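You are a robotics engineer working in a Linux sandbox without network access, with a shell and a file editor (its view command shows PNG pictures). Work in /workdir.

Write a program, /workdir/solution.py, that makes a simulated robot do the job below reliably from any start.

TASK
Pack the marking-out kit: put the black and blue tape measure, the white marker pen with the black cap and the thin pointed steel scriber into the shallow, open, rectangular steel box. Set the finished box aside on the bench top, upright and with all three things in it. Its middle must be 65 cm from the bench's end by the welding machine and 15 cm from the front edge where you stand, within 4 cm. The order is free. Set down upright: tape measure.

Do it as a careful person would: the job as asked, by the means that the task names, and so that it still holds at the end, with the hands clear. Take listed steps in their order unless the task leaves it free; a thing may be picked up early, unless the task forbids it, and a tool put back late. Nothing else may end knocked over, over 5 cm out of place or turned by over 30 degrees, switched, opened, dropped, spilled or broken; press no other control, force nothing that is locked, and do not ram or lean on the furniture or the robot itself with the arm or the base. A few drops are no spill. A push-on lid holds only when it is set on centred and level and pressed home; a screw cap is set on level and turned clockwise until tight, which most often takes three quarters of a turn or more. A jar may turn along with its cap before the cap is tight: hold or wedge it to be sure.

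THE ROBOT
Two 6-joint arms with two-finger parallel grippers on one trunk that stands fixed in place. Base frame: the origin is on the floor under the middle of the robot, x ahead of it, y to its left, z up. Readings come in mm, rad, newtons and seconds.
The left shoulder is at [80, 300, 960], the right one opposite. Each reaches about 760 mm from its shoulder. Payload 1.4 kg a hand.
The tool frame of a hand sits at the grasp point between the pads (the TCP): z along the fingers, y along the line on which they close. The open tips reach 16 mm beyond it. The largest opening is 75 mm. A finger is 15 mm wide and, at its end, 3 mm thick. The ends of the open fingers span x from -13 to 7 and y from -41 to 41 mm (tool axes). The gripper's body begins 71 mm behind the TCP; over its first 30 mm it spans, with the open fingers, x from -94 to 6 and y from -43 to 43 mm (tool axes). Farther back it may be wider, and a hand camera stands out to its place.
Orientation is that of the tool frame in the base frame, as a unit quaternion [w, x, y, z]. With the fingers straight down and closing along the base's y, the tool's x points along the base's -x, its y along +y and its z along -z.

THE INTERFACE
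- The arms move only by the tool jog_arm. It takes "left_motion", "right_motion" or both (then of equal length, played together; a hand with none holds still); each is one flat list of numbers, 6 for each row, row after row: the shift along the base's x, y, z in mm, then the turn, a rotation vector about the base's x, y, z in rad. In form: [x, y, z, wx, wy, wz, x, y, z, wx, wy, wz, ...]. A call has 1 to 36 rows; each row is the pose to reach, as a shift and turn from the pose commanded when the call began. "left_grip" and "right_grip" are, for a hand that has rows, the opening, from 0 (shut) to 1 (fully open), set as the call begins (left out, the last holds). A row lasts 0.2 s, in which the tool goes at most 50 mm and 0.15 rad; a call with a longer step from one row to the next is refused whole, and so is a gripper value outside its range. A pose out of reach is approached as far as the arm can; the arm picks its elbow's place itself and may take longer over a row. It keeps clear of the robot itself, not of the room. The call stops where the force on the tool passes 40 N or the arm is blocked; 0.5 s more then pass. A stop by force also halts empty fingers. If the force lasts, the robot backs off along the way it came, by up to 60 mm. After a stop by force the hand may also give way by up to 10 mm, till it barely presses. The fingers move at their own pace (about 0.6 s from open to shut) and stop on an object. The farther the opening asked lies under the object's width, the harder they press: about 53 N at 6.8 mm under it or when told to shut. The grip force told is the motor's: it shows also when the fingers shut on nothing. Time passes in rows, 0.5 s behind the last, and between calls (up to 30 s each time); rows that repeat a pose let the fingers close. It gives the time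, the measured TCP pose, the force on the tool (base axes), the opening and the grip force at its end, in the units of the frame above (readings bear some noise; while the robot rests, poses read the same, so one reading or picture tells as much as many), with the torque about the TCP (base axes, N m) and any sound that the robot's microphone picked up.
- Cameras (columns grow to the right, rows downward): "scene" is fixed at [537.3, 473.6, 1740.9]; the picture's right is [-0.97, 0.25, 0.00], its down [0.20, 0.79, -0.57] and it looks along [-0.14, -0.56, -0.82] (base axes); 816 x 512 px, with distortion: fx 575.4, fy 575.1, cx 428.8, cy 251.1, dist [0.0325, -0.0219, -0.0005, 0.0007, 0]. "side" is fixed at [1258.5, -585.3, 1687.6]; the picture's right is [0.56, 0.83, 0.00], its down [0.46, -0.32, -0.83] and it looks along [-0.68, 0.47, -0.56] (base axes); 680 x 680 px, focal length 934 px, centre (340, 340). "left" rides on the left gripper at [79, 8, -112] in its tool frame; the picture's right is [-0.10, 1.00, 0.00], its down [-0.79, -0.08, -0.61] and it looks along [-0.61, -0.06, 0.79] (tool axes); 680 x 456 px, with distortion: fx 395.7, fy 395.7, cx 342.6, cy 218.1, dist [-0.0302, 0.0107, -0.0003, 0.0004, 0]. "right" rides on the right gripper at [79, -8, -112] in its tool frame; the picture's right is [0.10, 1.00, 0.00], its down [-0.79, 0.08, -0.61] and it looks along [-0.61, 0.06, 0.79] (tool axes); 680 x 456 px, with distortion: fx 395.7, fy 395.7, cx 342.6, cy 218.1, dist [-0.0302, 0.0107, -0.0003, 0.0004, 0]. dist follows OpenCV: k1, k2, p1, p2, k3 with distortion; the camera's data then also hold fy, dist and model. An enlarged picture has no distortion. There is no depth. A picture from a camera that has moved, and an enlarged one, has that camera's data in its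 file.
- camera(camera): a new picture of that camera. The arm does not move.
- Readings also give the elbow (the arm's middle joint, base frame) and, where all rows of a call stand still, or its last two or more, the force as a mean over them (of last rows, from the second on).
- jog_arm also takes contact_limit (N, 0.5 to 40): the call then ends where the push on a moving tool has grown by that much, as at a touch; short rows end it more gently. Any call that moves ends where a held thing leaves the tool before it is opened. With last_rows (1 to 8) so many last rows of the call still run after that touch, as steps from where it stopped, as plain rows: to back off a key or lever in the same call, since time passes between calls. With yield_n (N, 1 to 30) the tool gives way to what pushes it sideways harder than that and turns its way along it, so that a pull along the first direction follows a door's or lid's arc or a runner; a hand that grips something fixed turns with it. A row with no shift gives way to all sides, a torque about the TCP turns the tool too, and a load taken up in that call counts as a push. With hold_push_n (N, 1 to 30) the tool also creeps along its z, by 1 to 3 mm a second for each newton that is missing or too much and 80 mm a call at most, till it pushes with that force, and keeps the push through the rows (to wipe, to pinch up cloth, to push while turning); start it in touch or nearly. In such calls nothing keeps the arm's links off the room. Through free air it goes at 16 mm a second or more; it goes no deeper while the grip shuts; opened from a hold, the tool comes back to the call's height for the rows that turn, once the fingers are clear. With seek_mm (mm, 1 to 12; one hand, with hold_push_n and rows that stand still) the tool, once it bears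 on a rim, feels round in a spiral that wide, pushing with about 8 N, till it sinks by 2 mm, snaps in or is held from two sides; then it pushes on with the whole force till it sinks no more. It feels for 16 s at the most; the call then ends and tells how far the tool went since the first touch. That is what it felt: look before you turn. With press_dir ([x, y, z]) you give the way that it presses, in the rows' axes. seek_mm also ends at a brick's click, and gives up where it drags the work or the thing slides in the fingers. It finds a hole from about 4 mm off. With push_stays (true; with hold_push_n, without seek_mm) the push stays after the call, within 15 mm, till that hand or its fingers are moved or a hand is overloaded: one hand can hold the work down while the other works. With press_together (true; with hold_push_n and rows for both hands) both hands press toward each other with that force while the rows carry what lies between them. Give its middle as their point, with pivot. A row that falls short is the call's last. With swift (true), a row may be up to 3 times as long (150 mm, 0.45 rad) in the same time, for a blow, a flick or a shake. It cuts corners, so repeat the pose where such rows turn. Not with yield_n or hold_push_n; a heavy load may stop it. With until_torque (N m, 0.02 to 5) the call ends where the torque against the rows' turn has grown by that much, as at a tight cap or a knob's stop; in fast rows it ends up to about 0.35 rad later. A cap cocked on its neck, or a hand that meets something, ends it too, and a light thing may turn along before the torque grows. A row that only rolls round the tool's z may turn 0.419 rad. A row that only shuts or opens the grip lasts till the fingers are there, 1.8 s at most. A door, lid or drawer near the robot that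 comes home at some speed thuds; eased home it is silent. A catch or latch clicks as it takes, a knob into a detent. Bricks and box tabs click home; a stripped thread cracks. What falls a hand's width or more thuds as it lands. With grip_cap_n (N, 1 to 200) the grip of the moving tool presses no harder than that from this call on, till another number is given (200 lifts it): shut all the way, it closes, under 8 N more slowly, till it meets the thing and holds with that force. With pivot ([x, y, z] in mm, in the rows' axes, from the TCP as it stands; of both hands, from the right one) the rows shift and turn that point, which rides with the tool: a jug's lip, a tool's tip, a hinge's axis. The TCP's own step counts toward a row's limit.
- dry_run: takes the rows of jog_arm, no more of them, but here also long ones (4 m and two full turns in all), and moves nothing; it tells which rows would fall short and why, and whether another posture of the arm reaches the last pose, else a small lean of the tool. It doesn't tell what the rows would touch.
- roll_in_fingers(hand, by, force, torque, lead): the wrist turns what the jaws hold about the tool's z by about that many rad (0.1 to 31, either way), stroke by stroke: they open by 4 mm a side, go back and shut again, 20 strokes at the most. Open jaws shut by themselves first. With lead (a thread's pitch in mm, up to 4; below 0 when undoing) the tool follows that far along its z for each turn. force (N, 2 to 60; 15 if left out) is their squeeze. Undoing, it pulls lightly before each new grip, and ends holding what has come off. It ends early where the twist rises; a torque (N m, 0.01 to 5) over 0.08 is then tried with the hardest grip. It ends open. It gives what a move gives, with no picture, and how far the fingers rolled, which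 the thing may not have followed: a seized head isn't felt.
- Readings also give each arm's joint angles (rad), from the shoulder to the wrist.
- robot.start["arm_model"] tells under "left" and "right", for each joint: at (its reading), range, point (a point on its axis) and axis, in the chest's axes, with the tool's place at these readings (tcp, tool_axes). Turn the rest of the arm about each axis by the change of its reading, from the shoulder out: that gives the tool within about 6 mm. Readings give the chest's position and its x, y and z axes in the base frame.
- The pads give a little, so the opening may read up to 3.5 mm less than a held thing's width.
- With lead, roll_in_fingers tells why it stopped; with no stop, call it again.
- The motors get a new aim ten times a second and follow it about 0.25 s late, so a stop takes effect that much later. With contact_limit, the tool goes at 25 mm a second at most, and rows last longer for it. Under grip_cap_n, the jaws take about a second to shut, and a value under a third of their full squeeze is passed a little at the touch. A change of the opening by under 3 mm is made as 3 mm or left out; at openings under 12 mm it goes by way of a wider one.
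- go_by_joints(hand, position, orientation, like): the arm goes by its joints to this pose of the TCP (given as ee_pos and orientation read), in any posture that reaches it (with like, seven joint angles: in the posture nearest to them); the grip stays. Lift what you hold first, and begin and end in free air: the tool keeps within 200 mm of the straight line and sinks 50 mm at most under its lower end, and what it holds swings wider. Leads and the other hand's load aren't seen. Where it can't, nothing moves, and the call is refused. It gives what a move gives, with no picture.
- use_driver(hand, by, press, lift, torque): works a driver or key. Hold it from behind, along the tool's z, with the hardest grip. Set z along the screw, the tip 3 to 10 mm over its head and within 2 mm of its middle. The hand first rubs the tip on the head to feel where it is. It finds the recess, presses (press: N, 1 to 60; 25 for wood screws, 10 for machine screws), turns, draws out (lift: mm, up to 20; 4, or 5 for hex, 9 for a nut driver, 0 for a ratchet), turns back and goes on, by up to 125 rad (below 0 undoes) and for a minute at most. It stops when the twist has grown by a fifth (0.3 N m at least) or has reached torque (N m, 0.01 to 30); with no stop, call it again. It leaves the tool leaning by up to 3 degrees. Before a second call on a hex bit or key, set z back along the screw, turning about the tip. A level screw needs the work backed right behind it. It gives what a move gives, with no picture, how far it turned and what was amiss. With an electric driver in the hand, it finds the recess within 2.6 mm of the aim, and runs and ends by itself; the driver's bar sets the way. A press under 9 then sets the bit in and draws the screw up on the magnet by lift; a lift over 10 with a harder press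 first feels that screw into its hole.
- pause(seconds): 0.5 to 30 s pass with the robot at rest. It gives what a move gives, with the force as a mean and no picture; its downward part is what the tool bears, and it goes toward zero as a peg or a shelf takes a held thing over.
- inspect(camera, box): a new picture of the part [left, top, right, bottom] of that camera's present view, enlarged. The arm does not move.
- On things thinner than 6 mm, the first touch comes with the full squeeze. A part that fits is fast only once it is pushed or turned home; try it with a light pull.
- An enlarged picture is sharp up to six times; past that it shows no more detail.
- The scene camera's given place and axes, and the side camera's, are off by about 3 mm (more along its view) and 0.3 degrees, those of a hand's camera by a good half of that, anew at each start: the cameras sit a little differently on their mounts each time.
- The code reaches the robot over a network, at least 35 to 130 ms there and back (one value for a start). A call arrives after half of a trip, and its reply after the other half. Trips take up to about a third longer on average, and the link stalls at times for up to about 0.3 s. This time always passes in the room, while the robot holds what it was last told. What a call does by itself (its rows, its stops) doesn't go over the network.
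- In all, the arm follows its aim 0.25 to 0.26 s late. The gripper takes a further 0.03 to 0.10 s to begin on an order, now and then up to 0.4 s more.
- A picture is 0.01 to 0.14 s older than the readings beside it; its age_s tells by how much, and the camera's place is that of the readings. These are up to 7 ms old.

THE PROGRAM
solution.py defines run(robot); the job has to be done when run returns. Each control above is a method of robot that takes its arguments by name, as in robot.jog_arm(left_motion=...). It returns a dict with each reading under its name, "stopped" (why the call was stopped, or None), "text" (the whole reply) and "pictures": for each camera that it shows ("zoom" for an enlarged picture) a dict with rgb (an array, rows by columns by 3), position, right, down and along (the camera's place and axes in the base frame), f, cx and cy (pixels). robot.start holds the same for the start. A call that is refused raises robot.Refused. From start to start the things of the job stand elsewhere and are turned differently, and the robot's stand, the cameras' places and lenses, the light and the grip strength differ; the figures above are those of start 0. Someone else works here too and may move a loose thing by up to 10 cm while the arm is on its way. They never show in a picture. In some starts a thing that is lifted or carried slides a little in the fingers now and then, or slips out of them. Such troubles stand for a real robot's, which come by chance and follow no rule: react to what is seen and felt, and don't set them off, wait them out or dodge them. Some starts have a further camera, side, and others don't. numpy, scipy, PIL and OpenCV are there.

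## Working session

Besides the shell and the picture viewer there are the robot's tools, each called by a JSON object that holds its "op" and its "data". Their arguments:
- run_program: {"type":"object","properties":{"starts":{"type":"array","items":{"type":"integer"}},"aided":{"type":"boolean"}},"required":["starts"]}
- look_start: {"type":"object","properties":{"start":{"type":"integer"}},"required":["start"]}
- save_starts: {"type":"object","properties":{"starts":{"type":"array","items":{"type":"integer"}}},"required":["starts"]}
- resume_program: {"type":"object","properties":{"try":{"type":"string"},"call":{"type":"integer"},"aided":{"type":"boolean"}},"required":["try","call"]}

Start 0 reads:
t: 0.0
left_ee_pos: [307.2, 298.1, 885.1]
left_orientation: [0.003, 0.004, 1.0, -0.003]
left_ft_force: [-0.5, 1.5, 0.0]
left_wrist_torque: [-0.01, -0.01, 0.0]
left_opening: 75.0
left_gripper_force: 0.0
left_joint angles: [0.005, 0.138, 0.0, 2.063, 0.934, 1.566, -0.003]
left_elbow: [116.1, 300.1, 1222.0]
right_ee_pos: [305.9, -300.7, 884.5]
right_orientation: [0.001, -0.004, 1.0, -0.004]
right_ft_force: [0.1, 0.2, 0.2]
right_wrist_torque: [-0.04, -0.02, -0.02]
right_opening: 75.0
right_gripper_force: 0.0
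right_joint angles: [0.003, 0.138, 0.0, 2.066, 0.935, 1.578, -0.003]
right_elbow: [116.0, -300.1, 1221.1]
chest position: [-0.1, 0.2, 960.1]
chest axes: [[1.0, 0.0, 0.0], [0.0, 1.0, 0.0], [0.0, 0.0, 1.0]]
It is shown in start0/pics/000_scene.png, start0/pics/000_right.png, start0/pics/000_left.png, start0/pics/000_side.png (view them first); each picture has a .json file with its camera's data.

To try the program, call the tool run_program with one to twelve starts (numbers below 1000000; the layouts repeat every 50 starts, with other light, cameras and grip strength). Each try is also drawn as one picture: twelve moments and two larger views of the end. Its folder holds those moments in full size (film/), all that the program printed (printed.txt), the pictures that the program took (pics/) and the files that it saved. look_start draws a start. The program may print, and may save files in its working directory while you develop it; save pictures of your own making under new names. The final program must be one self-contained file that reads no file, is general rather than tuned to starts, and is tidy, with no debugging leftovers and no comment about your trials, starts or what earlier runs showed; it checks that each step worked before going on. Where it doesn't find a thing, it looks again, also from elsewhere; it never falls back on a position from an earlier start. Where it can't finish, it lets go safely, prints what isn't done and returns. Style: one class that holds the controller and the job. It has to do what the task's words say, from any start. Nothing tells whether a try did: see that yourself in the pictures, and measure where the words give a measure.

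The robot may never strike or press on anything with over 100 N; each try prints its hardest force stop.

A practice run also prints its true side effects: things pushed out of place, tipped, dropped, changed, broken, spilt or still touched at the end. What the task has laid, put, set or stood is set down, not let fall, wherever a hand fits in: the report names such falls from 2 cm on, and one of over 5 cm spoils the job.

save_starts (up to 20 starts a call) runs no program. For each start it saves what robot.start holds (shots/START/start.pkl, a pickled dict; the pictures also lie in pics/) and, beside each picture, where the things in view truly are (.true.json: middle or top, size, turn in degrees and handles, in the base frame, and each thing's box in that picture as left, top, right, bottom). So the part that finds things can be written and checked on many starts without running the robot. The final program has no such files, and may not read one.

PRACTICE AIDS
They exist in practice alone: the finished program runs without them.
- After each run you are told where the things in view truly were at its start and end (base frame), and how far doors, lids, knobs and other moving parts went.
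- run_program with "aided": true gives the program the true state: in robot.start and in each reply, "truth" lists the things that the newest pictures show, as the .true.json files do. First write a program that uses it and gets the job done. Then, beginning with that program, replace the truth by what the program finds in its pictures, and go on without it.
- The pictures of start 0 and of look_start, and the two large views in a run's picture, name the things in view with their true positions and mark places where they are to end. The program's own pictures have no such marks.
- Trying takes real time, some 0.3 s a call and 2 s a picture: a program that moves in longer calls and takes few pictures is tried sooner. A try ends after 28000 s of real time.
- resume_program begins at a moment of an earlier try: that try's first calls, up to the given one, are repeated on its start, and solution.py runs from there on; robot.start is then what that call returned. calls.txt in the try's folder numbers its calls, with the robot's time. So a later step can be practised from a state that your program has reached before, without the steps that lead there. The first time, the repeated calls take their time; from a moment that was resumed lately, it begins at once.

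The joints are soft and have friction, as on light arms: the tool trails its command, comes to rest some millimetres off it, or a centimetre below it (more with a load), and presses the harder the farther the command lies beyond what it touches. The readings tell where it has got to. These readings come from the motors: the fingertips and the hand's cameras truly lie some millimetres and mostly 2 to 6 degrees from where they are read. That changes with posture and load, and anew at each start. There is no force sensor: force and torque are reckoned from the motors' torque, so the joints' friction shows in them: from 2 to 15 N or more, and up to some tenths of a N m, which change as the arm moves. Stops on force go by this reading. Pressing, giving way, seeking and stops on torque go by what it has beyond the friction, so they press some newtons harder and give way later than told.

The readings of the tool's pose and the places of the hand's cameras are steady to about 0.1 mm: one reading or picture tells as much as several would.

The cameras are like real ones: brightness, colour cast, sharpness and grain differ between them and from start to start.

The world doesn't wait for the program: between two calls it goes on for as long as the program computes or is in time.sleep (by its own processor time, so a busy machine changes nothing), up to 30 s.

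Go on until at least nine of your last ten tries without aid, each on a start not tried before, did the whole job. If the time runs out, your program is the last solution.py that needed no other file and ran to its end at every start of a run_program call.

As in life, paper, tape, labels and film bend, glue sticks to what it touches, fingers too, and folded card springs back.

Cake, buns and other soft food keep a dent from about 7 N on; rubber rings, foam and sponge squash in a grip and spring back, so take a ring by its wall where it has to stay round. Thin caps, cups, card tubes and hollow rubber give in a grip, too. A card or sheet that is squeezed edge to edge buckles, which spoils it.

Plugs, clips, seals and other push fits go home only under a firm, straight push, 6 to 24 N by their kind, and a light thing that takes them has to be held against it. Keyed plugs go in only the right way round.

```bash
cd /workdir; ls -laR . | head -60; for f in start0/pics/*.json; do echo $f; cat $f; echo; done; nproc; free -g; python3 -c "import cv2, scipy, numpy; print(cv2.__version__, scipy.__version__, numpy.__version__)"; pip list 2>/dev/null
```

```text
.:
total 16
drwxr-xr-x  4 agent agent 4096 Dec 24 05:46 .
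drwxr-xr-x 22 root  root  4096 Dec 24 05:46 ..
drwxr-xr-x  2 agent agent 4096 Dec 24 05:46 pics
drwxr-xr-x  3 agent agent 4096 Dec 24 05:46 start0

./pics:
total 8
drwxr-xr-x 2 agent agent 4096 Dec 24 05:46 .
drwxr-xr-x 4 agent agent 4096 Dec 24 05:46 ..

./start0:
total 12
drwxr-xr-x 3 agent agent 4096 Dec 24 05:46 .
drwxr-xr-x 4 agent agent 4096 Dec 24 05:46 ..
drwxr-xr-x 2 agent agent 4096 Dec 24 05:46 pics

./start0/pics:
total 1796
drwxr-xr-x 2 agent agent   4096 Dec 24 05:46 .
drwxr-xr-x 3 agent agent   4096 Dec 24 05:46 ..
-rw-r--r-- 1 agent agent    276 Jan  1  1970 000_left.json
-rw-r--r-- 1 agent agent 311354 Jan  1  1970 000_left.png
-rw-r--r-- 1 agent agent    276 Jan  1  1970 000_right.json
-rw-r--r-- 1 agent agent 433117 Jan  1  1970 000_right.png
-rw-r--r-- 1 agent agent    275 Jan  1  1970 000_scene.json
-rw-r--r-- 1 agent agent 520622 Jan  1  1970 000_scene.png
-rw-r--r-- 1 agent agent    197 Jan  1  1970 000_side.json
-rw-r--r-- 1 agent agent 539519 Jan  1  1970 000_side.png
start0/pics/000_left.json
{"position": [226.7, 306.7, 997.1], "right": [0.1053, 0.9944, -0.0042], "down": [0.7822, -0.0802, 0.6179], "along": [0.6141, -0.0683, -0.7863], "f": 395.7, "cx": 342.6, "cy": 218.1, "fy": 395.7, "dist": [-0.0302, 0.0107, -0.0003, 0.0004, 0], "model": "radial", "age_s": 0.047}
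start0/pics/000_right.json
{"position": [226.0, -307.3, 997.0], "right": [-0.1054, 0.9944, -0.0078], "down": [0.7853, 0.0881, 0.6128], "along": [0.6101, 0.0585, -0.7901], "f": 395.7, "cx": 342.6, "cy": 218.1, "fy": 395.7, "dist": [-0.0302, 0.0107, -0.0003, 0.0004, 0], "model": "radial", "age_s": 0.049}
start0/pics/000_scene.json
{"position": [537.3, 473.6, 1740.9], "right": [-0.9694, 0.2454, 0.0], "down": [0.2008, 0.7933, -0.5748], "along": [-0.1411, -0.5572, -0.8183], "f": 575.4, "cx": 428.8, "cy": 251.1, "fy": 575.1, "dist": [0.0325, -0.0219, -0.0005, 0.0007, 0], "model": "radial", "age_s": 0.043}
start0/pics/000_side.json
{"position": [1258.5, -585.3, 1687.6], "right": [0.5648, 0.8252, 0.0], "down": [0.4612, -0.3157, -0.8292], "along": [-0.6843, 0.4684, -0.5589], "f": 934.1, "cx": 340.0, "cy": 340.0, "age_s": 0.025}
2
               total        used        free      shared  buff/cache   available
Mem:               3           0           3           0           0           3
Swap:              0           0           0
4.12.0 1.16.1 2.3.5
```

View /workdir/start0/pics/000_scene.png

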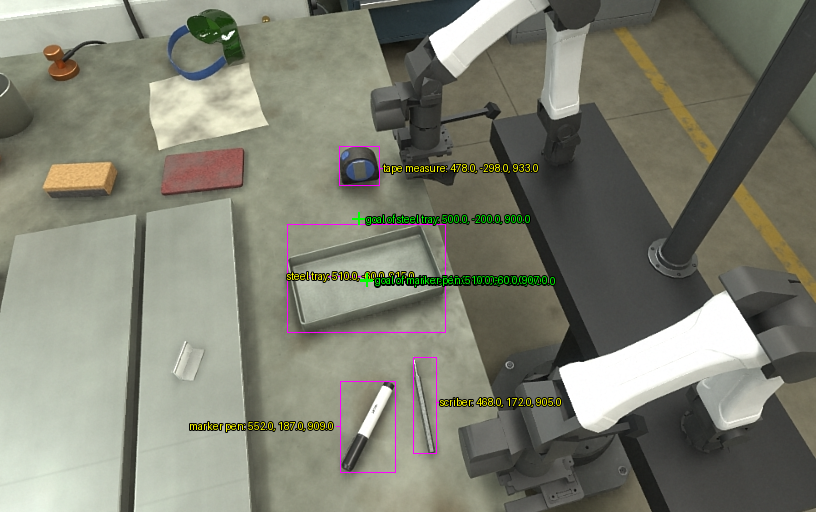

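View /workdir/start0/pics/000_right.png

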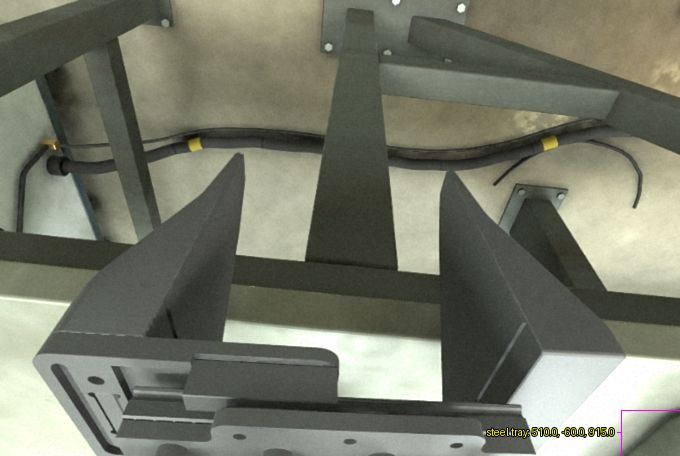

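View /workdir/start0/pics/000_left.png

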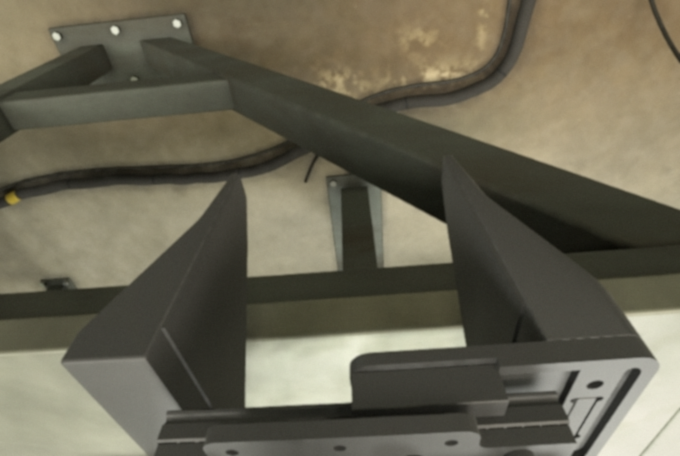

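View /workdir/start0/pics/000_side.png

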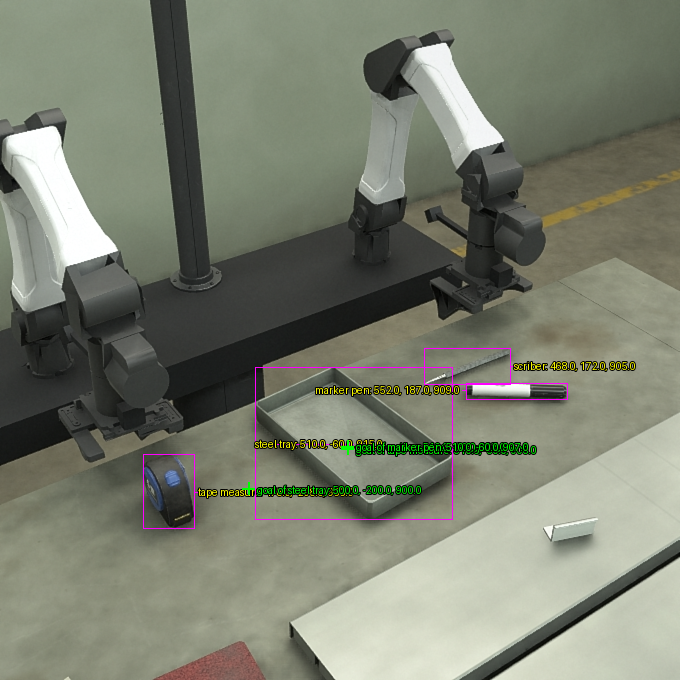

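{"op": "save_starts", "data": {"starts": [0,1,2,3,4,5,6,7,8,9,10,11,12,13,14,15,16,17,18,19]}}

```text
shots/0: start.pkl, pics/000_scene.true.json, pics/000_right.true.json, pics/000_left.true.json, pics/000_side.true.json
shots/1: start.pkl, pics/000_scene.true.json, pics/000_right.true.json, pics/000_left.true.json, pics/000_side.true.json
shots/2: start.pkl, pics/000_scene.true.json, pics/000_right.true.json, pics/000_left.true.json, pics/000_side.true.json
shots/3: start.pkl, pics/000_scene.true.json, pics/000_right.true.json, pics/000_left.true.json, pics/000_side.true.json
shots/4: start.pkl, pics/000_scene.true.json, pics/000_right.true.json, pics/000_left.true.json, pics/000_side.true.json
shots/5: start.pkl, pics/000_scene.true.json, pics/000_right.true.json, pics/000_left.true.json, pics/000_side.true.json
shots/6: start.pkl, pics/000_scene.true.json, pics/000_right.true.json, pics/000_left.true.json, pics/000_side.true.json
shots/7: start.pkl, pics/000_scene.true.json, pics/000_right.true.json, pics/000_left.true.json, pics/000_side.true.json
shots/8: start.pkl, pics/000_scene.true.json, pics/000_right.true.json, pics/000_left.true.json, pics/000_side.true.json
shots/9: start.pkl, pics/000_scene.true.json, pics/000_right.true.json, pics/000_left.true.json, pics/000_side.true.json
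shots/10: start.pkl, pics/000_scene.true.json, pics/000_right.true.json, pics/000_left.true.json, pics/000_side.true.json
shots/11: start.pkl, pics/000_scene.true.json, pics/000_right.true.json, pics/000_left.true.json, pics/000_side.true.json
shots/12: start.pkl, pics/000_scene.true.json, pics/000_right.true.json, pics/000_left.true.json, pics/000_side.true.json
shots/13: start.pkl, pics/000_scene.true.json, pics/000_right.true.json, pics/000_left.true.json, pics/000_side.true.json
shots/14: start.pkl, pics/000_scene.true.json, pics/000_right.true.json, pics/000_left.true.json, pics/000_side.true.json
shots/15: start.pkl, pics/000_scene.true.json, pics/000_right.true.json, pics/000_left.true.json, pics/000_side.true.json
shots/16: start.pkl, pics/000_scene.true.json, pics/000_right.true.json, pics/000_left.true.json, pics/000_side.true.json
shots/17: start.pkl, pics/000_scene.true.json, pics/000_right.true.json, pics/000_left.true.json, pics/000_side.true.json
shots/18: start.pkl, pics/000_scene.true.json, pics/000_right.true.json, pics/000_left.true.json, pics/000_side.true.json
shots/19: start.pkl, pics/000_scene.true.json, pics/000_right.true.json, pics/000_left.true.json, pics/000_side.true.json
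```

{"op": "look_start", "data": {"start": 1}}

```text
t: 0.0
left_ee_pos: [302.2, 300.1, 889.9]
left_orientation: [-0.007, 0.005, 1.0, 0.003]
left_ft_force: [0.4, 0.2, 0.3]
left_wrist_torque: [0.01, 0.0, 0.01]
left_opening: 75.0
left_gripper_force: 0.1
left_joint angles: [0.003, 0.133, 0.0, 2.051, 0.972, 1.576, -0.005]
left_elbow: [115.0, 299.9, 1221.9]
right_ee_pos: [307.1, -299.8, 884.5]
right_orientation: [0.004, 0.0, 1.0, 0.004]
right_ft_force: [-0.1, 0.3, -0.2]
right_wrist_torque: [0.01, -0.01, 0.0]
right_opening: 75.0
right_gripper_force: 0.0
right_joint angles: [-0.003, 0.138, 0.0, 2.065, 0.932, 1.562, -0.003]
right_elbow: [115.8, -300.0, 1220.9]
chest position: [0.1, 0.1, 960.0]
chest axes: [[1.0, 0.0, 0.0], [0.0, 1.0, 0.0], [0.0, 0.0, 1.0]]
pictures: runs/002_start1/pics/000_scene.png, runs/002_start1/pics/000_right.png, runs/002_start1/pics/000_left.png, runs/002_start1/pics/000_side.png
```

```bash
cd /workdir; cat shots/0/pics/000_scene.true.json; echo; cat shots/0/pics/000_side.true.json; echo; python3 -c "
import pickle
s=pickle.load(open('shots/0/start.pkl','rb'))
for k,v in s.items():
    if k=='pictures':
        for c,p in v.items(): print(c,{a:(b if a!='rgb' else b.shape) for a,b in p.items()})
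    else: print(k,repr(v))
"; ls shots/0 shots/0/pics
```

```text
{"time_s": 0.0, "things": [{"name": "tape measure", "centre": [478.0, -298.0, 933.0], "size": [72.0, 32.0, 67.0], "yaw": -2.0, "tilt": 1, "foot_top_z": [900.0, 967.0], "box": [339, 146, 379, 185]}, {"name": "steel tray", "top": [510.0, -60.0, 903.0], "size": [220.0, 120.0], "yaw": 4.0}, {"name": "scriber", "centre": [468.0, 172.0, 905.0], "size": [150.0, 9.0, 10.0], "yaw": -93.0, "tilt": 0, "foot_top_z": [900.0, 910.0], "box": [413, 357, 436, 453]}, {"name": "steel tray", "centre": [510.0, -60.0, 915.0], "size": [240.0, 135.0, 30.0], "yaw": 4.0, "tilt": 0, "foot_top_z": [900.0, 930.0], "box": [287, 224, 445, 332]}, {"name": "marker pen", "centre": [552.0, 187.0, 909.0], "size": [135.0, 20.0, 18.0], "yaw": 52.0, "tilt": 0, "foot_top_z": [900.0, 918.0], "box": [340, 381, 395, 472]}, {"name": "front strip on the welding bench", "top": [500.0, -120.0, 900.0], "size": [1400.0, 250.0], "yaw": -90.0}]}
{"time_s": 0.0, "things": [{"name": "tape measure", "centre": [478.0, -298.0, 933.0], "size": [72.0, 32.0, 67.0], "yaw": -2.0, "tilt": 1, "foot_top_z": [900.0, 967.0], "box": [143, 454, 194, 528]}, {"name": "steel tray", "top": [510.0, -60.0, 903.0], "size": [220.0, 120.0], "yaw": 4.0}, {"name": "scriber", "centre": [468.0, 172.0, 905.0], "size": [150.0, 9.0, 10.0], "yaw": -93.0, "tilt": 0, "foot_top_z": [900.0, 910.0], "box": [424, 348, 510, 384]}, {"name": "steel tray", "centre": [510.0, -60.0, 915.0], "size": [240.0, 135.0, 30.0], "yaw": 4.0, "tilt": 0, "foot_top_z": [900.0, 930.0], "box": [255, 367, 452, 519]}, {"name": "marker pen", "centre": [552.0, 187.0, 909.0], "size": [135.0, 20.0, 18.0], "yaw": 52.0, "tilt": 0, "foot_top_z": [900.0, 918.0], "box": [466, 383, 567, 399]}, {"name": "front strip on the welding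 bench", "top": [500.0, -120.0, 900.0], "size": [1400.0, 250.0], "yaw": -90.0}]}
stopped None
text 't: 0.0\nleft_ee_pos: [307.2, 298.1, 885.1]\nleft_orientation: [0.003, 0.004, 1.0, -0.003]\nleft_ft_force: [-0.5, 1.5, 0.0]\nleft_wrist_torque: [-0.01, -0.01, 0.0]\nleft_opening: 75.0\nleft_gripper_force: 0.0\nleft_joint angles: [0.005, 0.138, 0.0, 2.063, 0.934, 1.566, -0.003]\nleft_elbow: [116.1, 300.1, 1222.0]\nright_ee_pos: [305.9, -300.7, 884.5]\nright_orientation: [0.001, -0.004, 1.0, -0.004]\nright_ft_force: [0.1, 0.2, 0.2]\nright_wrist_torque: [-0.04, -0.02, -0.02]\nright_opening: 75.0\nright_gripper_force: 0.0\nright_joint angles: [0.003, 0.138, 0.0, 2.066, 0.935, 1.578, -0.003]\nright_elbow: [116.0, -300.1, 1221.1]\nchest position: [-0.1, 0.2, 960.1]\nchest axes: [[1.0, 0.0, 0.0], [0.0, 1.0, 0.0], [0.0, 0.0, 1.0]]'
t 0.0
left_ee_pos [307.2, 298.1, 885.1]
left_orientation [0.003, 0.004, 1.0, -0.003]
left_ft_force [-0.5, 1.5, 0.0]
left_wrist_torque [-0.01, -0.01, 0.0]
left_opening 75.0
left_gripper_force 0.0
left_joint angles [0.005, 0.138, 0.0, 2.063, 0.934, 1.566, -0.003]
left_elbow [116.1, 300.1, 1222.0]
right_ee_pos [305.9, -300.7, 884.5]
right_orientation [0.001, -0.004, 1.0, -0.004]
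right_ft_force [0.1, 0.2, 0.2]
right_wrist_torque [-0.04, -0.02, -0.02]
right_opening 75.0
right_gripper_force 0.0
right_joint angles [0.003, 0.138, 0.0, 2.066, 0.935, 1.578, -0.003]
right_elbow [116.0, -300.1, 1221.1]
chest position [-0.1, 0.2, 960.1]
chest axes [[1.0, 0.0, 0.0], [0.0, 1.0, 0.0], [0.0, 0.0, 1.0]]
scene {'position': array([ 537.3,  473.6, 1740.9]), 'right': array([-0.9694,  0.2454,  0.    ]), 'down': array([ 0.2008,  0.7933, -0.5748]), 'along': array([-0.1411, -0.5572, -0.8183]), 'f': 575.4, 'cx': 428.8, 'cy': 251.1, 'fy': 575.1, 'dist': array([ 0.0325, -0.0219, -0.0005,  0.0007,  0.    ]), 'model': 'radial', 'age_s': 0.043, 'rgb': (512, 816, 3)}
right {'position': array([ 226. , -307.3,  997. ]), 'right': array([-0.1054,  0.9944, -0.0078]), 'down': array([0.7853, 0.0881, 0.6128]), 'along': array([ 0.6101,  0.0585, -0.7901]), 'f': 395.7, 'cx': 342.6, 'cy': 218.1, 'fy': 395.7, 'dist': array([-0.0302,  0.0107, -0.0003,  0.0004,  0.    ]), 'model': 'radial', 'age_s': 0.049, 'rgb': (456, 680, 3)}
left {'position': array([226.7, 306.7, 997.1]), 'right': array([ 0.1053,  0.9944, -0.0042]), 'down': array([ 0.7822, -0.0802,  0.6179]), 'along': array([ 0.6141, -0.0683, -0.7863]), 'f': 395.7, 'cx': 342.6, 'cy': 218.1, 'fy': 395.7, 'dist': array([-0.0302,  0.0107, -0.0003,  0.0004,  0.    ]), 'model': 'radial', 'age_s': 0.047, 'rgb': (456, 680, 3)}
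side {'position': array([1258.5, -585.3, 1687.6]), 'right': array([0.5648, 0.8252, 0.    ]), 'down': array([ 0.4612, -0.3157, -0.8292]), 'along': array([-0.6843,  0.4684, -0.5589]), 'f': 934.1, 'cx': 340.0, 'cy': 340.0, 'age_s': 0.025, 'rgb': (680, 680, 3)}
arm_model {'left': {'at': [0.00489, 0.13736, 0.0, 2.06315, 0.93393, 1.56608, -0.00349], 'range': [[-2.58309, 3.01942], [-1.53589, 2.05949], [0.0, 0.0], [0.03491, 3.05433], [-1.53589, 1.53589], [0.03491, 3.10669], [-2.05949, 2.05949]], 'point': [[60.0, 300.0, -40.9], [80.0, 299.9, 0.0], [80.0, 299.9, 0.0], [116.2, 299.7, 261.5], [349.5, 298.6, 165.7], [389.5, 298.4, 92.0], [350.3, 298.4, 56.4]], 'axis': [[0.0, 0.0, -1.0], [0.0048, 1.0, 0.0], [0.0, 0.0, 0.0], [0.0048, 1.0, 0.0], [0.0048, 1.0, 0.0], [1.0, -0.0048, 0.0071], [-0.0071, 0.0047, 1.0]], 'slides': [False, False, False, False, False, False, False], 'tcp': [307.2, 298.2, -74.9], 'tool_axes': [[-0.9999, 0.0082, -0.0071], [0.0083, 1.0, -0.0047], [0.0071, -0.0047, -1.0]]}, 'right': {'at': [0.00349, 0.13806, 0.0, 2.06647, 0.93515, 1.5783, -0.00419], 'range': [[-2.58309, 3.01942], [-1.53589, 2.05949], [0.0, 0.0], [0.03491, 3.05433], [-1.53589, 1.53589], [0.03491, 3.10669], [-2.05949, 2.05949]], 'point': [[60.0, -300.0, -40.9], [80.0, -299.9, 0.0], [80.0, -299.9, 0.0], [116.3, -299.8, 261.5], [349.3, -298.9, 164.8], [388.9, -298.8, 90.8], [349.5, -299.2, 55.5]], 'axis': [[0.0, 0.0, 1.0], [-0.0036, 1.0, 0.0], [0.0, 0.0, 0.0], [-0.0036, 1.0, 0.0], [-0.0036, 1.0, 0.0], [-1.0, -0.0036, -0.002], [0.002, -0.0074, -1.0]], 'slides': [False, False, False, False, False, False, False], 'tcp': [305.8, -300.6, -75.6], 'tool_axes': [[-1.0, -0.0078, -0.0019], [-0.0078, 0.9999, -0.0075], [0.002, -0.0074, -1.0]]}}
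shots/0:
pics
start.pkl

shots/0/pics:
000_left.json
000_left.png
000_left.true.json
000_right.json
000_right.png
000_right.true.json
000_scene.json
000_scene.png
000_scene.true.json
000_side.json
000_side.png
000_side.true.json
```

{"op": "save_starts", "data": {"starts": [20,21,22,23,24,25,26,27,28,29,30,31,32,33,34,35,36,37,38,39]}}

```text
shots/20: start.pkl, pics/000_scene.true.json, pics/000_right.true.json, pics/000_left.true.json, pics/000_side.true.json
shots/21: start.pkl, pics/000_scene.true.json, pics/000_right.true.json, pics/000_left.true.json, pics/000_side.true.json
shots/22: start.pkl, pics/000_scene.true.json, pics/000_right.true.json, pics/000_left.true.json, pics/000_side.true.json
shots/23: start.pkl, pics/000_scene.true.json, pics/000_right.true.json, pics/000_left.true.json, pics/000_side.true.json
shots/24: start.pkl, pics/000_scene.true.json, pics/000_right.true.json, pics/000_left.true.json, pics/000_side.true.json
shots/25: start.pkl, pics/000_scene.true.json, pics/000_right.true.json, pics/000_left.true.json, pics/000_side.true.json
shots/26: start.pkl, pics/000_scene.true.json, pics/000_right.true.json, pics/000_left.true.json, pics/000_side.true.json
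shots/27: start.pkl, pics/000_scene.true.json, pics/000_right.true.json, pics/000_left.true.json, pics/000_side.true.json
shots/28: start.pkl, pics/000_scene.true.json, pics/000_right.true.json, pics/000_left.true.json, pics/000_side.true.json
shots/29: start.pkl, pics/000_scene.true.json, pics/000_right.true.json, pics/000_left.true.json, pics/000_side.true.json
shots/30: start.pkl, pics/000_scene.true.json, pics/000_right.true.json, pics/000_left.true.json, pics/000_side.true.json
shots/31: start.pkl, pics/000_scene.true.json, pics/000_right.true.json, pics/000_left.true.json, pics/000_side.true.json
shots/32: start.pkl, pics/000_scene.true.json, pics/000_right.true.json, pics/000_left.true.json, pics/000_side.true.json
shots/33: start.pkl, pics/000_scene.true.json, pics/000_right.true.json, pics/000_left.true.json, pics/000_side.true.json
shots/34: start.pkl, pics/000_scene.true.json, pics/000_right.true.json, pics/000_left.true.json, pics/000_side.true.json
shots/35: start.pkl, pics/000_scene.true.json, pics/000_right.true.json, pics/000_left.true.json, pics/000_side.true.json
shots/36: start.pkl, pics/000_scene.true.json, pics/000_right.true.json, pics/000_left.true.json, pics/000_side.true.json
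shots/37: start.pkl, pics/000_scene.true.json, pics/000_right.true.json, pics/000_left.true.json, pics/000_side.true.json
shots/38: start.pkl, pics/000_scene.true.json, pics/000_right.true.json, pics/000_left.true.json, pics/000_side.true.json
shots/39: start.pkl, pics/000_scene.true.json, pics/000_right.true.json, pics/000_left.true.json, pics/000_side.true.json
```

View /workdir/runs/002_start1/pics/000_scene.png

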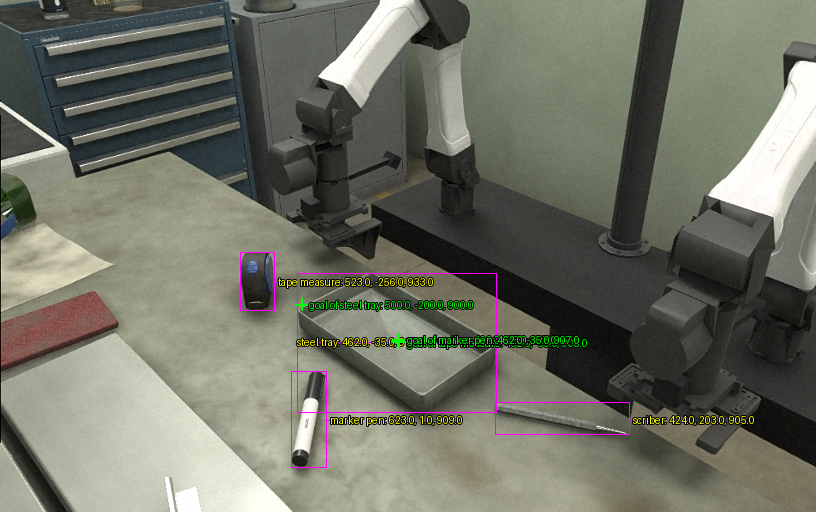

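{"op": "save_starts", "data": {"starts": [40,41,42,43,44,45,46,47,48,49,50,51,52,53,54,55,56,57,58,59]}}

```text
shots/40: start.pkl, pics/000_scene.true.json, pics/000_right.true.json, pics/000_left.true.json, pics/000_side.true.json
shots/41: start.pkl, pics/000_scene.true.json, pics/000_right.true.json, pics/000_left.true.json, pics/000_side.true.json
shots/42: start.pkl, pics/000_scene.true.json, pics/000_right.true.json, pics/000_left.true.json, pics/000_side.true.json
shots/43: start.pkl, pics/000_scene.true.json, pics/000_right.true.json, pics/000_left.true.json, pics/000_side.true.json
shots/44: start.pkl, pics/000_scene.true.json, pics/000_right.true.json, pics/000_left.true.json, pics/000_side.true.json
shots/45: start.pkl, pics/000_scene.true.json, pics/000_right.true.json, pics/000_left.true.json, pics/000_side.true.json
shots/46: start.pkl, pics/000_scene.true.json, pics/000_right.true.json, pics/000_left.true.json, pics/000_side.true.json
shots/47: start.pkl, pics/000_scene.true.json, pics/000_right.true.json, pics/000_left.true.json, pics/000_side.true.json
shots/48: start.pkl, pics/000_scene.true.json, pics/000_right.true.json, pics/000_left.true.json, pics/000_side.true.json
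shots/49: start.pkl, pics/000_scene.true.json, pics/000_right.true.json, pics/000_left.true.json, pics/000_side.true.json
shots/50: start.pkl, pics/000_scene.true.json, pics/000_right.true.json, pics/000_left.true.json, pics/000_side.true.json
shots/51: start.pkl, pics/000_scene.true.json, pics/000_right.true.json, pics/000_left.true.json, pics/000_side.true.json
shots/52: start.pkl, pics/000_scene.true.json, pics/000_right.true.json, pics/000_left.true.json, pics/000_side.true.json
shots/53: start.pkl, pics/000_scene.true.json, pics/000_right.true.json, pics/000_left.true.json, pics/000_side.true.json
shots/54: start.pkl, pics/000_scene.true.json, pics/000_right.true.json, pics/000_left.true.json, pics/000_side.true.json
shots/55: start.pkl, pics/000_scene.true.json, pics/000_right.true.json, pics/000_left.true.json, pics/000_side.true.json
shots/56: start.pkl, pics/000_scene.true.json, pics/000_right.true.json, pics/000_left.true.json, pics/000_side.true.json
shots/57: start.pkl, pics/000_scene.true.json, pics/000_right.true.json, pics/000_left.true.json, pics/000_side.true.json
shots/58: start.pkl, pics/000_scene.true.json, pics/000_right.true.json, pics/000_left.true.json, pics/000_side.true.json
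shots/59: start.pkl, pics/000_scene.true.json, pics/000_right.true.json, pics/000_left.true.json, pics/000_side.true.json
```

```bash
cd /workdir; cat > tab.py <<'E'
import pickle,json,glob,numpy as np,os
for i in range(60):
    if not os.path.exists(f'shots/{i}/start.pkl'): continue
    s=pickle.load(open(f'shots/{i}/start.pkl','rb'))
    T={}
    for f in glob.glob(f'shots/{i}/pics/*.true.json'):
        for t in json.load(open(f))['things']:
            if 'centre' in t: T[t['name']]=t
            elif 'strip' in t['name']: T['strip']=t
            elif t['name']!='steel tray': T[t['name']]=t
    out=f"{i:2d} {'side' if 'side' in s['pictures'] else '    '} "
    for n in ['steel tray','tape measure','marker pen','scriber']:
        t=T.pop(n,None)
        out+=(f"{n[:5]} {t['centre'][0]:.0f},{t['centre'][1]:.0f},{t['centre'][2]:.0f} y{t['yaw']:.0f} {'x'.join('%.0f'%v for v in t['size'])} | " if t else f'{n} none | ')
    t=T.pop('strip',None)
    if t: out+=f"{t['top']} {t['yaw']}"
    p=s['pictures']['scene']
    print(out,list(T), p['position'],round(p['f']),p['rgb'].shape[:2])
E
python3 tab.py
```

```text
 0 side steel 510,-60,915 y4 240x135x30 | tape  478,-298,933 y-2 72x32x67 | marke 552,187,909 y52 135x20x18 | scrib 468,172,905 y-93 150x9x10 | [500.0, -120.0, 900.0] -90.0 [] [ 537.3  473.6 1740.9] 575 (512, 816)
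 1 side steel 462,-35,915 y-89 240x135x30 | tape  523,-256,933 y49 72x32x67 | marke 623,1,909 y-134 135x20x18 | scrib 424,203,905 y119 150x9x10 | [500.0, -120.0, 900.0] -90.0 [] [ 950.6  518.  1478.2] 702 (512, 816)
 2 side steel 612,-20,915 y-177 240x135x30 | tape  630,-237,933 y169 72x32x67 | marke 665,244,909 y-138 135x20x18 | scrib 500,265,905 y-98 150x9x10 | [600.0, -120.0, 900.0] -90.0 [] [ 345.1 -505.2 1709.7] 649 (512, 816)
 3 side steel 445,-64,915 y90 240x135x30 | tape  593,-185,933 y-145 72x32x67 | marke 616,114,909 y-97 135x20x18 | scrib 493,182,905 y-146 150x9x10 | [500.0, -120.0, 900.0] -90.0 [] [ 920.1 -366.4 1603.6] 623 (512, 816)
 4 side steel 517,-108,915 y-170 240x135x30 | tape  531,-299,933 y38 72x32x67 | marke 612,118,909 y155 135x20x18 | scrib 532,266,905 y69 150x9x10 | [500.0, -120.0, 900.0] -90.0 [] [ 893.1  306.8 1725.7] 632 (512, 816)
 5 side steel 620,47,915 y60 240x135x30 | tape  513,-248,933 y131 72x32x67 | marke 660,322,909 y-106 135x20x18 | scrib 494,330,905 y-116 150x9x10 | [600.0, -20.0, 900.0] -90.0 [] [ 480.1  570.3 1797.4] 518 (512, 816)
 6 side steel 574,26,915 y179 240x135x30 | tape  663,-202,933 y46 72x32x67 | marke 567,239,909 y56 135x20x18 | scrib 574,381,905 y25 150x9x10 | [600.0, -20.0, 900.0] -90.0 [] [1027.1 -269.5 1689.5] 632 (512, 816)
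 7 side steel 551,-6,915 y180 240x135x30 | tape  551,-149,933 y-56 72x32x67 | marke 720,187,909 y-161 135x20x18 | scrib 520,363,905 y8 150x9x10 | [600.0, -20.0, 900.0] -90.0 [] [ 663.7 -692.  1514.9] 702 (512, 816)
 8 side steel 458,-36,915 y93 240x135x30 | tape  447,-248,933 y-48 72x32x67 | marke 604,32,909 y-90 135x20x18 | scrib 488,222,905 y99 150x9x10 | [500.0, -120.0, 900.0] -90.0 [] [1060.6   22.3 1564.6] 695 (512, 816)
 9 side steel 450,-20,915 y-90 240x135x30 | tape  529,-265,933 y67 72x32x67 | marke 620,18,909 y13 135x20x18 | scrib 465,222,905 y-88 150x9x10 | [500.0, -120.0, 900.0] -90.0 [] [1003.7  271.4 1623.6] 673 (512, 816)
10 side steel 418,32,915 y89 240x135x30 | tape  585,-254,933 y43 72x32x67 | marke 573,34,909 y136 135x20x18 | scrib 503,236,905 y-180 150x9x10 | [500.0, -120.0, 900.0] -90.0 [] [ 693.4 -602.8 1565. ] 576 (512, 816)
11 side steel 527,-60,915 y103 240x135x30 | tape  605,-276,933 y29 72x32x67 | marke 689,132,909 y94 135x20x18 | scrib 522,225,905 y-50 150x9x10 | [600.0, -120.0, 900.0] -90.0 [] [ 978.4 -114.4 1720.6] 673 (512, 816)
12 side steel 449,-74,915 y-72 240x135x30 | tape  558,-271,933 y-26 72x32x67 | marke 636,40,909 y-161 135x20x18 | scrib 375,240,905 y86 150x9x10 | [500.0, -120.0, 900.0] -90.0 [] [ 491.2 -674.3 1562.4] 702 (512, 816)
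13 side steel 460,-3,915 y177 240x135x30 | tape  538,-218,933 y-64 72x32x67 | marke 622,278,909 y-66 135x20x18 | scrib 525,302,905 y-103 150x9x10 | [500.0, -20.0, 900.0] -90.0 [] [ 807.7 -412.2 1699. ] 643 (512, 816)
14 side steel 493,-73,915 y120 240x135x30 | tape  473,-339,933 y-121 72x32x67 | marke 532,116,909 y-167 135x20x18 | scrib 474,232,905 y-60 150x9x10 | [500.0, -170.0, 900.0] -90.0 [] [ 127.3 -695.2 1746.7] 485 (512, 816)
15 side steel 450,-20,915 y-90 240x135x30 | tape  402,-200,933 y51 72x32x67 | marke 608,151,909 y-18 135x20x18 | scrib 468,290,905 y-25 150x9x10 | [500.0, -120.0, 900.0] -90.0 [] [1075.1  733.1 1755.5] 702 (512, 816)
16 side steel 579,-17,915 y-86 240x135x30 | tape  650,-303,933 y-163 72x32x67 | marke 588,161,909 y158 135x20x18 | scrib 479,285,905 y-90 150x9x10 | [600.0, -120.0, 900.0] -90.0 [] [1001.  -467.2 1575.1] 602 (512, 816)
17 side steel 528,-10,915 y82 240x135x30 | tape  656,-191,933 y40 72x32x67 | marke 654,111,909 y-96 135x20x18 | scrib 542,271,905 y-116 150x9x10 | [600.0, -120.0, 900.0] -90.0 [] [ 691.9  672.1 1546.4] 596 (512, 816)
18 side steel 529,-87,915 y-180 240x135x30 | tape  437,-299,933 y-100 72x32x67 | marke 631,69,909 y178 135x20x18 | scrib 459,218,905 y-13 150x9x10 | [500.0, -120.0, 900.0] -90.0 [] [ 774.4  494.  1656.7] 644 (512, 816)
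19 side steel 422,-31,915 y-97 240x135x30 | tape  335,-302,933 y110 72x32x67 | marke 585,185,909 y131 135x20x18 | scrib 359,158,905 y148 150x9x10 | [450.0, -120.0, 900.0] -90.0 [] [ 767.2 -372.7 1768.7] 702 (512, 816)
20 side steel 586,-5,915 y106 240x135x30 | tape  620,-237,933 y7 72x32x67 | marke 647,258,909 y-75 135x20x18 | scrib 600,230,905 y-90 150x9x10 | [650.0, -70.0, 900.0] -90.0 [] [ 497.5  638.2 1621.8] 558 (512, 816)
21 side steel 450,-20,915 y-90 240x135x30 | tape  437,-364,933 y57 72x32x67 | marke 553,242,909 y-93 135x20x18 | scrib 527,128,905 y-174 150x9x10 | [500.0, -120.0, 900.0] -90.0 [] [  44.2  324.  1809.8] 702 (512, 816)
22 side steel 489,-69,915 y-9 240x135x30 | tape  567,-262,933 y29 72x32x67 | marke 512,171,909 y-95 135x20x18 | scrib 403,277,905 y-59 150x9x10 | [500.0, -120.0, 900.0] -90.0 [] [ 990.5   56.4 1699.8] 702 (512, 816)
23 side steel 457,-132,915 y-178 240x135x30 | tape  551,-355,933 y-28 72x32x67 | marke 618,103,909 y55 135x20x18 | scrib 490,137,905 y53 150x9x10 | [500.0, -170.0, 900.0] -90.0 [] [  45.4 -750.7 1691.8] 477 (512, 816)
24 side steel 485,-8,915 y-14 240x135x30 | tape  395,-207,933 y-8 72x32x67 | marke 622,155,909 y-26 135x20x18 | scrib 433,284,905 y145 150x9x10 | [500.0, -70.0, 900.0] -90.0 [] [ 824.  -331.4 1714.3] 702 (512, 816)
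25 side steel 571,11,915 y100 240x135x30 | tape  599,-239,933 y-81 72x32x67 | marke 743,47,909 y-22 135x20x18 | scrib 620,321,905 y-121 150x9x10 | [650.0, -70.0, 900.0] -90.0 [] [ 969.9 -502.4 1630.2] 702 (512, 816)
26 side steel 423,-79,915 y-95 240x135x30 | tape  558,-221,933 y27 72x32x67 | marke 614,87,909 y11 135x20x18 | scrib 425,242,905 y115 150x9x10 | [500.0, -120.0, 900.0] -90.0 [] [ 941.5 -415.8 1568.2] 652 (512, 816)
27 side steel 457,-50,915 y-79 240x135x30 | tape  523,-237,933 y153 72x32x67 | marke 610,75,909 y109 135x20x18 | scrib 526,175,905 y-82 150x9x10 | [500.0, -170.0, 900.0] -90.0 [] [ 493.6  523.6 1706.7] 543 (512, 816)
28 side steel 455,-32,915 y88 240x135x30 | tape  548,-213,933 y88 72x32x67 | marke 624,126,909 y-73 135x20x18 | scrib 454,218,905 y-47 150x9x10 | [500.0, -120.0, 900.0] -90.0 [] [ 538.4 -555.1 1673.8] 702 (512, 816)
29 side steel 459,-61,915 y-156 240x135x30 | tape  484,-396,933 y103 72x32x67 | marke 583,145,909 y116 135x20x18 | scrib 434,114,905 y-156 150x9x10 | [500.0, -170.0, 900.0] -90.0 [] [ 726.   575.1 1594.6] 614 (512, 816)
30 side steel 482,-70,915 y172 240x135x30 | tape  555,-243,933 y26 72x32x67 | marke 601,179,909 y-59 135x20x18 | scrib 424,198,905 y-81 150x9x10 | [500.0, -120.0, 900.0] -90.0 [] [ 656.3 -594.1 1605.7] 634 (512, 816)
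31 side steel 484,16,915 y-171 240x135x30 | tape  494,-179,933 y169 72x32x67 | marke 591,201,909 y-157 135x20x18 | scrib 431,135,905 y-168 150x9x10 | [500.0, -120.0, 900.0] -90.0 [] [ 902.6 -249.1 1721.6] 702 (512, 816)
32 side steel 565,23,915 y-81 240x135x30 | tape  526,-312,933 y124 72x32x67 | marke 685,82,909 y81 135x20x18 | scrib 563,320,905 y9 150x9x10 | [600.0, -120.0, 900.0] -90.0 [] [ 159.1  507.3 1727.8] 563 (512, 816)
33 side steel 515,58,915 y89 240x135x30 | tape  595,-246,933 y-92 72x32x67 | marke 705,318,909 y46 135x20x18 | scrib 496,286,905 y97 150x9x10 | [600.0, -20.0, 900.0] -90.0 [] [ 731.2 -451.1 1737.3] 567 (512, 816)
34 side steel 543,-67,915 y177 240x135x30 | tape  453,-292,933 y132 72x32x67 | marke 599,218,909 y-16 135x20x18 | scrib 425,187,905 y176 150x9x10 | [500.0, -120.0, 900.0] -90.0 [] [ 780.8  444.6 1682.9] 552 (512, 816)
35 side steel 487,60,915 y-90 240x135x30 | tape  569,-216,933 y-35 72x32x67 | marke 628,212,909 y109 135x20x18 | scrib 505,283,905 y73 150x9x10 | [500.0, -120.0, 900.0] -90.0 [] [ 973.8 -389.3 1601.9] 658 (512, 816)
36 side steel 449,-50,915 y-112 240x135x30 | tape  408,-249,933 y8 72x32x67 | marke 633,-8,909 y41 135x20x18 | scrib 420,232,905 y-43 150x9x10 | [500.0, -120.0, 900.0] -90.0 [] [1081.1 -237.9 1591. ] 650 (512, 816)
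37 side steel 417,-78,915 y1 240x135x30 | tape  448,-236,933 y158 72x32x67 | marke 581,83,909 y-38 135x20x18 | scrib 514,191,905 y175 150x9x10 | [450.0, -170.0, 900.0] -90.0 [] [ 954.9  235.  1672.6] 594 (512, 816)
38 side steel 457,-45,915 y-14 240x135x30 | tape  551,-218,933 y-21 72x32x67 | marke 571,178,909 y-176 135x20x18 | scrib 459,345,905 y-130 150x9x10 | [500.0, -70.0, 900.0] -90.0 [] [ 907.4 -528.2 1495.6] 702 (512, 816)
39 side steel 573,-63,915 y1 240x135x30 | tape  611,-215,933 y129 72x32x67 | marke 619,192,909 y-95 135x20x18 | scrib 670,102,905 y94 150x9x10 | [600.0, -120.0, 900.0] -90.0 [] [ 402.1  638.1 1583.8] 589 (512, 816)
40 side steel 450,-20,915 y-90 240x135x30 | tape  484,-215,933 y-114 72x32x67 | marke 588,80,909 y-119 135x20x18 | scrib 501,208,905 y-77 150x9x10 | [500.0, -120.0, 900.0] -90.0 [] [ 614.6 -582.3 1618.7] 702 (512, 816)
41 side steel 474,-53,915 y-93 240x135x30 | tape  451,-301,933 y-25 72x32x67 | marke 620,183,909 y-40 135x20x18 | scrib 482,234,905 y63 150x9x10 | [500.0, -120.0, 900.0] -90.0 [] [ 908.   508.1 1536.9] 645 (512, 816)
42 side steel 540,-95,915 y-15 240x135x30 | tape  458,-337,933 y5 72x32x67 | marke 626,69,909 y24 135x20x18 | scrib 423,252,905 y-151 150x9x10 | [500.0, -120.0, 900.0] -90.0 [] [ 205.5 -857.1 1621.1] 490 (512, 816)
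43 side steel 467,-47,915 y-79 240x135x30 | tape  563,-265,933 y13 72x32x67 | marke 630,78,909 y73 135x20x18 | scrib 495,233,905 y-178 150x9x10 | [500.0, -120.0, 900.0] -90.0 [] [ 880.3 -558.2 1498.7] 649 (512, 816)
44 side steel 447,-108,915 y-93 240x135x30 | tape  526,-339,933 y-54 72x32x67 | marke 597,132,909 y120 135x20x18 | scrib 453,86,905 y-180 150x9x10 | [500.0, -120.0, 900.0] -90.0 [] [ 702.3 -916.1 1518.3] 702 (512, 816)
45 side steel 450,-20,915 y-90 240x135x30 | tape  499,-239,933 y-165 72x32x67 | marke 610,69,909 y-167 135x20x18 | scrib 488,261,905 y111 150x9x10 | [500.0, -120.0, 900.0] -90.0 [] [ 938.7  242.6 1710.2] 642 (512, 816)
46 side steel 494,-90,915 y-157 240x135x30 | tape  556,-313,933 y162 72x32x67 | marke 576,135,909 y-78 135x20x18 | scrib 449,124,905 y-16 150x9x10 | [500.0, -120.0, 900.0] -90.0 [] [1051.6  309.9 1543.9] 702 (512, 816)
47 side steel 471,-41,915 y16 240x135x30 | tape  429,-342,933 y-8 72x32x67 | marke 619,126,909 y-143 135x20x18 | scrib 440,276,905 y-31 150x9x10 | [500.0, -120.0, 900.0] -90.0 [] [ 957.1 -448.6 1763.2] 702 (512, 816)
48 side steel 502,-103,915 y3 240x135x30 | tape  509,-264,933 y-152 72x32x67 | marke 554,70,909 y-156 135x20x18 | scrib 488,212,905 y142 150x9x10 | [500.0, -120.0, 900.0] -90.0 [] [ 823.1  523.9 1583.3] 702 (512, 816)
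49 side steel 449,-8,915 y79 240x135x30 | tape  490,-252,933 y117 72x32x67 | marke 606,96,909 y-95 135x20x18 | scrib 501,222,905 y-76 150x9x10 | [500.0, -120.0, 900.0] -90.0 [] [ 163.4  425.4 1729.1] 521 (512, 816)
50 side steel 510,-60,915 y4 240x135x30 | tape  478,-298,933 y-2 72x32x67 | marke 552,187,909 y52 135x20x18 | scrib 468,172,905 y-93 150x9x10 | [500.0, -120.0, 900.0] -90.0 [] [ 799.6 -431.7 1686.3] 630 (512, 816)
51 side steel 462,-35,915 y-89 240x135x30 | tape  523,-256,933 y49 72x32x67 | marke 623,1,909 y-134 135x20x18 | scrib 424,203,905 y119 150x9x10 | [500.0, -120.0, 900.0] -90.0 [] [1039.3  419.3 1468.8] 702 (512, 816)
52 side steel 612,-20,915 y-177 240x135x30 | tape  630,-237,933 y169 72x32x67 | marke 665,244,909 y-138 135x20x18 | scrib 500,265,905 y-98 150x9x10 | [600.0, -120.0, 900.0] -90.0 [] [1077.4 -442.4 2041.1] 702 (512, 816)
53 side steel 445,-64,915 y90 240x135x30 | tape  593,-185,933 y-145 72x32x67 | marke 616,114,909 y-97 135x20x18 | scrib 493,182,905 y-146 150x9x10 | [500.0, -120.0, 900.0] -90.0 [] [1121.4  145.3 1463.1] 696 (512, 816)
54 side steel 517,-108,915 y-170 240x135x30 | tape  531,-299,933 y38 72x32x67 | marke 612,118,909 y155 135x20x18 | scrib 532,266,905 y69 150x9x10 | [500.0, -120.0, 900.0] -90.0 [] [ 653.5  790.  1942.1] 702 (512, 816)
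55 side steel 620,47,915 y60 240x135x30 | tape  513,-248,933 y131 72x32x67 | marke 660,322,909 y-106 135x20x18 | scrib 494,330,905 y-116 150x9x10 | [600.0, -20.0, 900.0] -90.0 [] [1123.7  393.3 1614.1] 665 (512, 816)
56 side steel 574,26,915 y179 240x135x30 | tape  663,-202,933 y46 72x32x67 | marke 567,239,909 y56 135x20x18 | scrib 574,381,905 y25 150x9x10 | [600.0, -20.0, 900.0] -90.0 [] [ 751.2  765.5 1516.9] 611 (512, 816)
57 side steel 551,-6,915 y180 240x135x30 | tape  551,-149,933 y-56 72x32x67 | marke 720,187,909 y-161 135x20x18 | scrib 520,363,905 y8 150x9x10 | [600.0, -20.0, 900.0] -90.0 [] [  53.3  583.8 2042.4] 702 (512, 816)
58 side steel 458,-36,915 y93 240x135x30 | tape  447,-248,933 y-48 72x32x67 | marke 604,32,909 y-90 135x20x18 | scrib 488,222,905 y99 150x9x10 | [500.0, -120.0, 900.0] -90.0 [] [1262.8  434.9 1737.3] 702 (512, 816)
59 side steel 450,-20,915 y-90 240x135x30 | tape  529,-265,933 y67 72x32x67 | marke 620,18,909 y13 135x20x18 | scrib 465,222,905 y-88 150x9x10 | [500.0, -120.0, 900.0] -90.0 [] [ 660.6 -695.2 1478.5] 654 (512, 816)
```

```bash
cd /workdir; mkdir -p v; cat > mont.py <<'E'
import sys,cv2,numpy as np
def mont(files,cols,w,out,labels=None):
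    ims=[]
    for k,f in enumerate(files):
        im=cv2.imread(f) if isinstance(f,str) else f
        h=int(round(im.shape[0]*w/im.shape[1]))
        im=cv2.resize(im,(w,h),interpolation=cv2.INTER_AREA if w<im.shape[1] else cv2.INTER_CUBIC)
        lab=labels[k] if labels else (f if isinstance(f,str) else '')
        cv2.putText(im,str(lab),(4,16),0,0.5,(0,255,255),1)
        ims.append(im)
    H=max(i.shape[0] for i in ims)
    ims=[np.pad(i,((0,H-i.shape[0]),(0,0),(0,0))) for i in ims]
    while len(ims)%cols: ims.append(np.zeros_like(ims[0]))
    cv2.imwrite(out,np.vstack([np.hstack(ims[i:i+cols]) for i in range(0,len(ims),cols)]))
if __name__=='__main__':
    mont(sys.argv[4:],int(sys.argv[2]),int(sys.argv[3]),sys.argv[1])
E
python3 mont.py v/a.png 4 500 $(for i in $(seq 2 21); do echo shots/$i/pics/000_scene.png; done)
python3 mont.py v/b.png 5 380 $(for i in $(seq 1 15); do echo shots/$i/pics/000_side.png; done)
```

```text
(no output)
```

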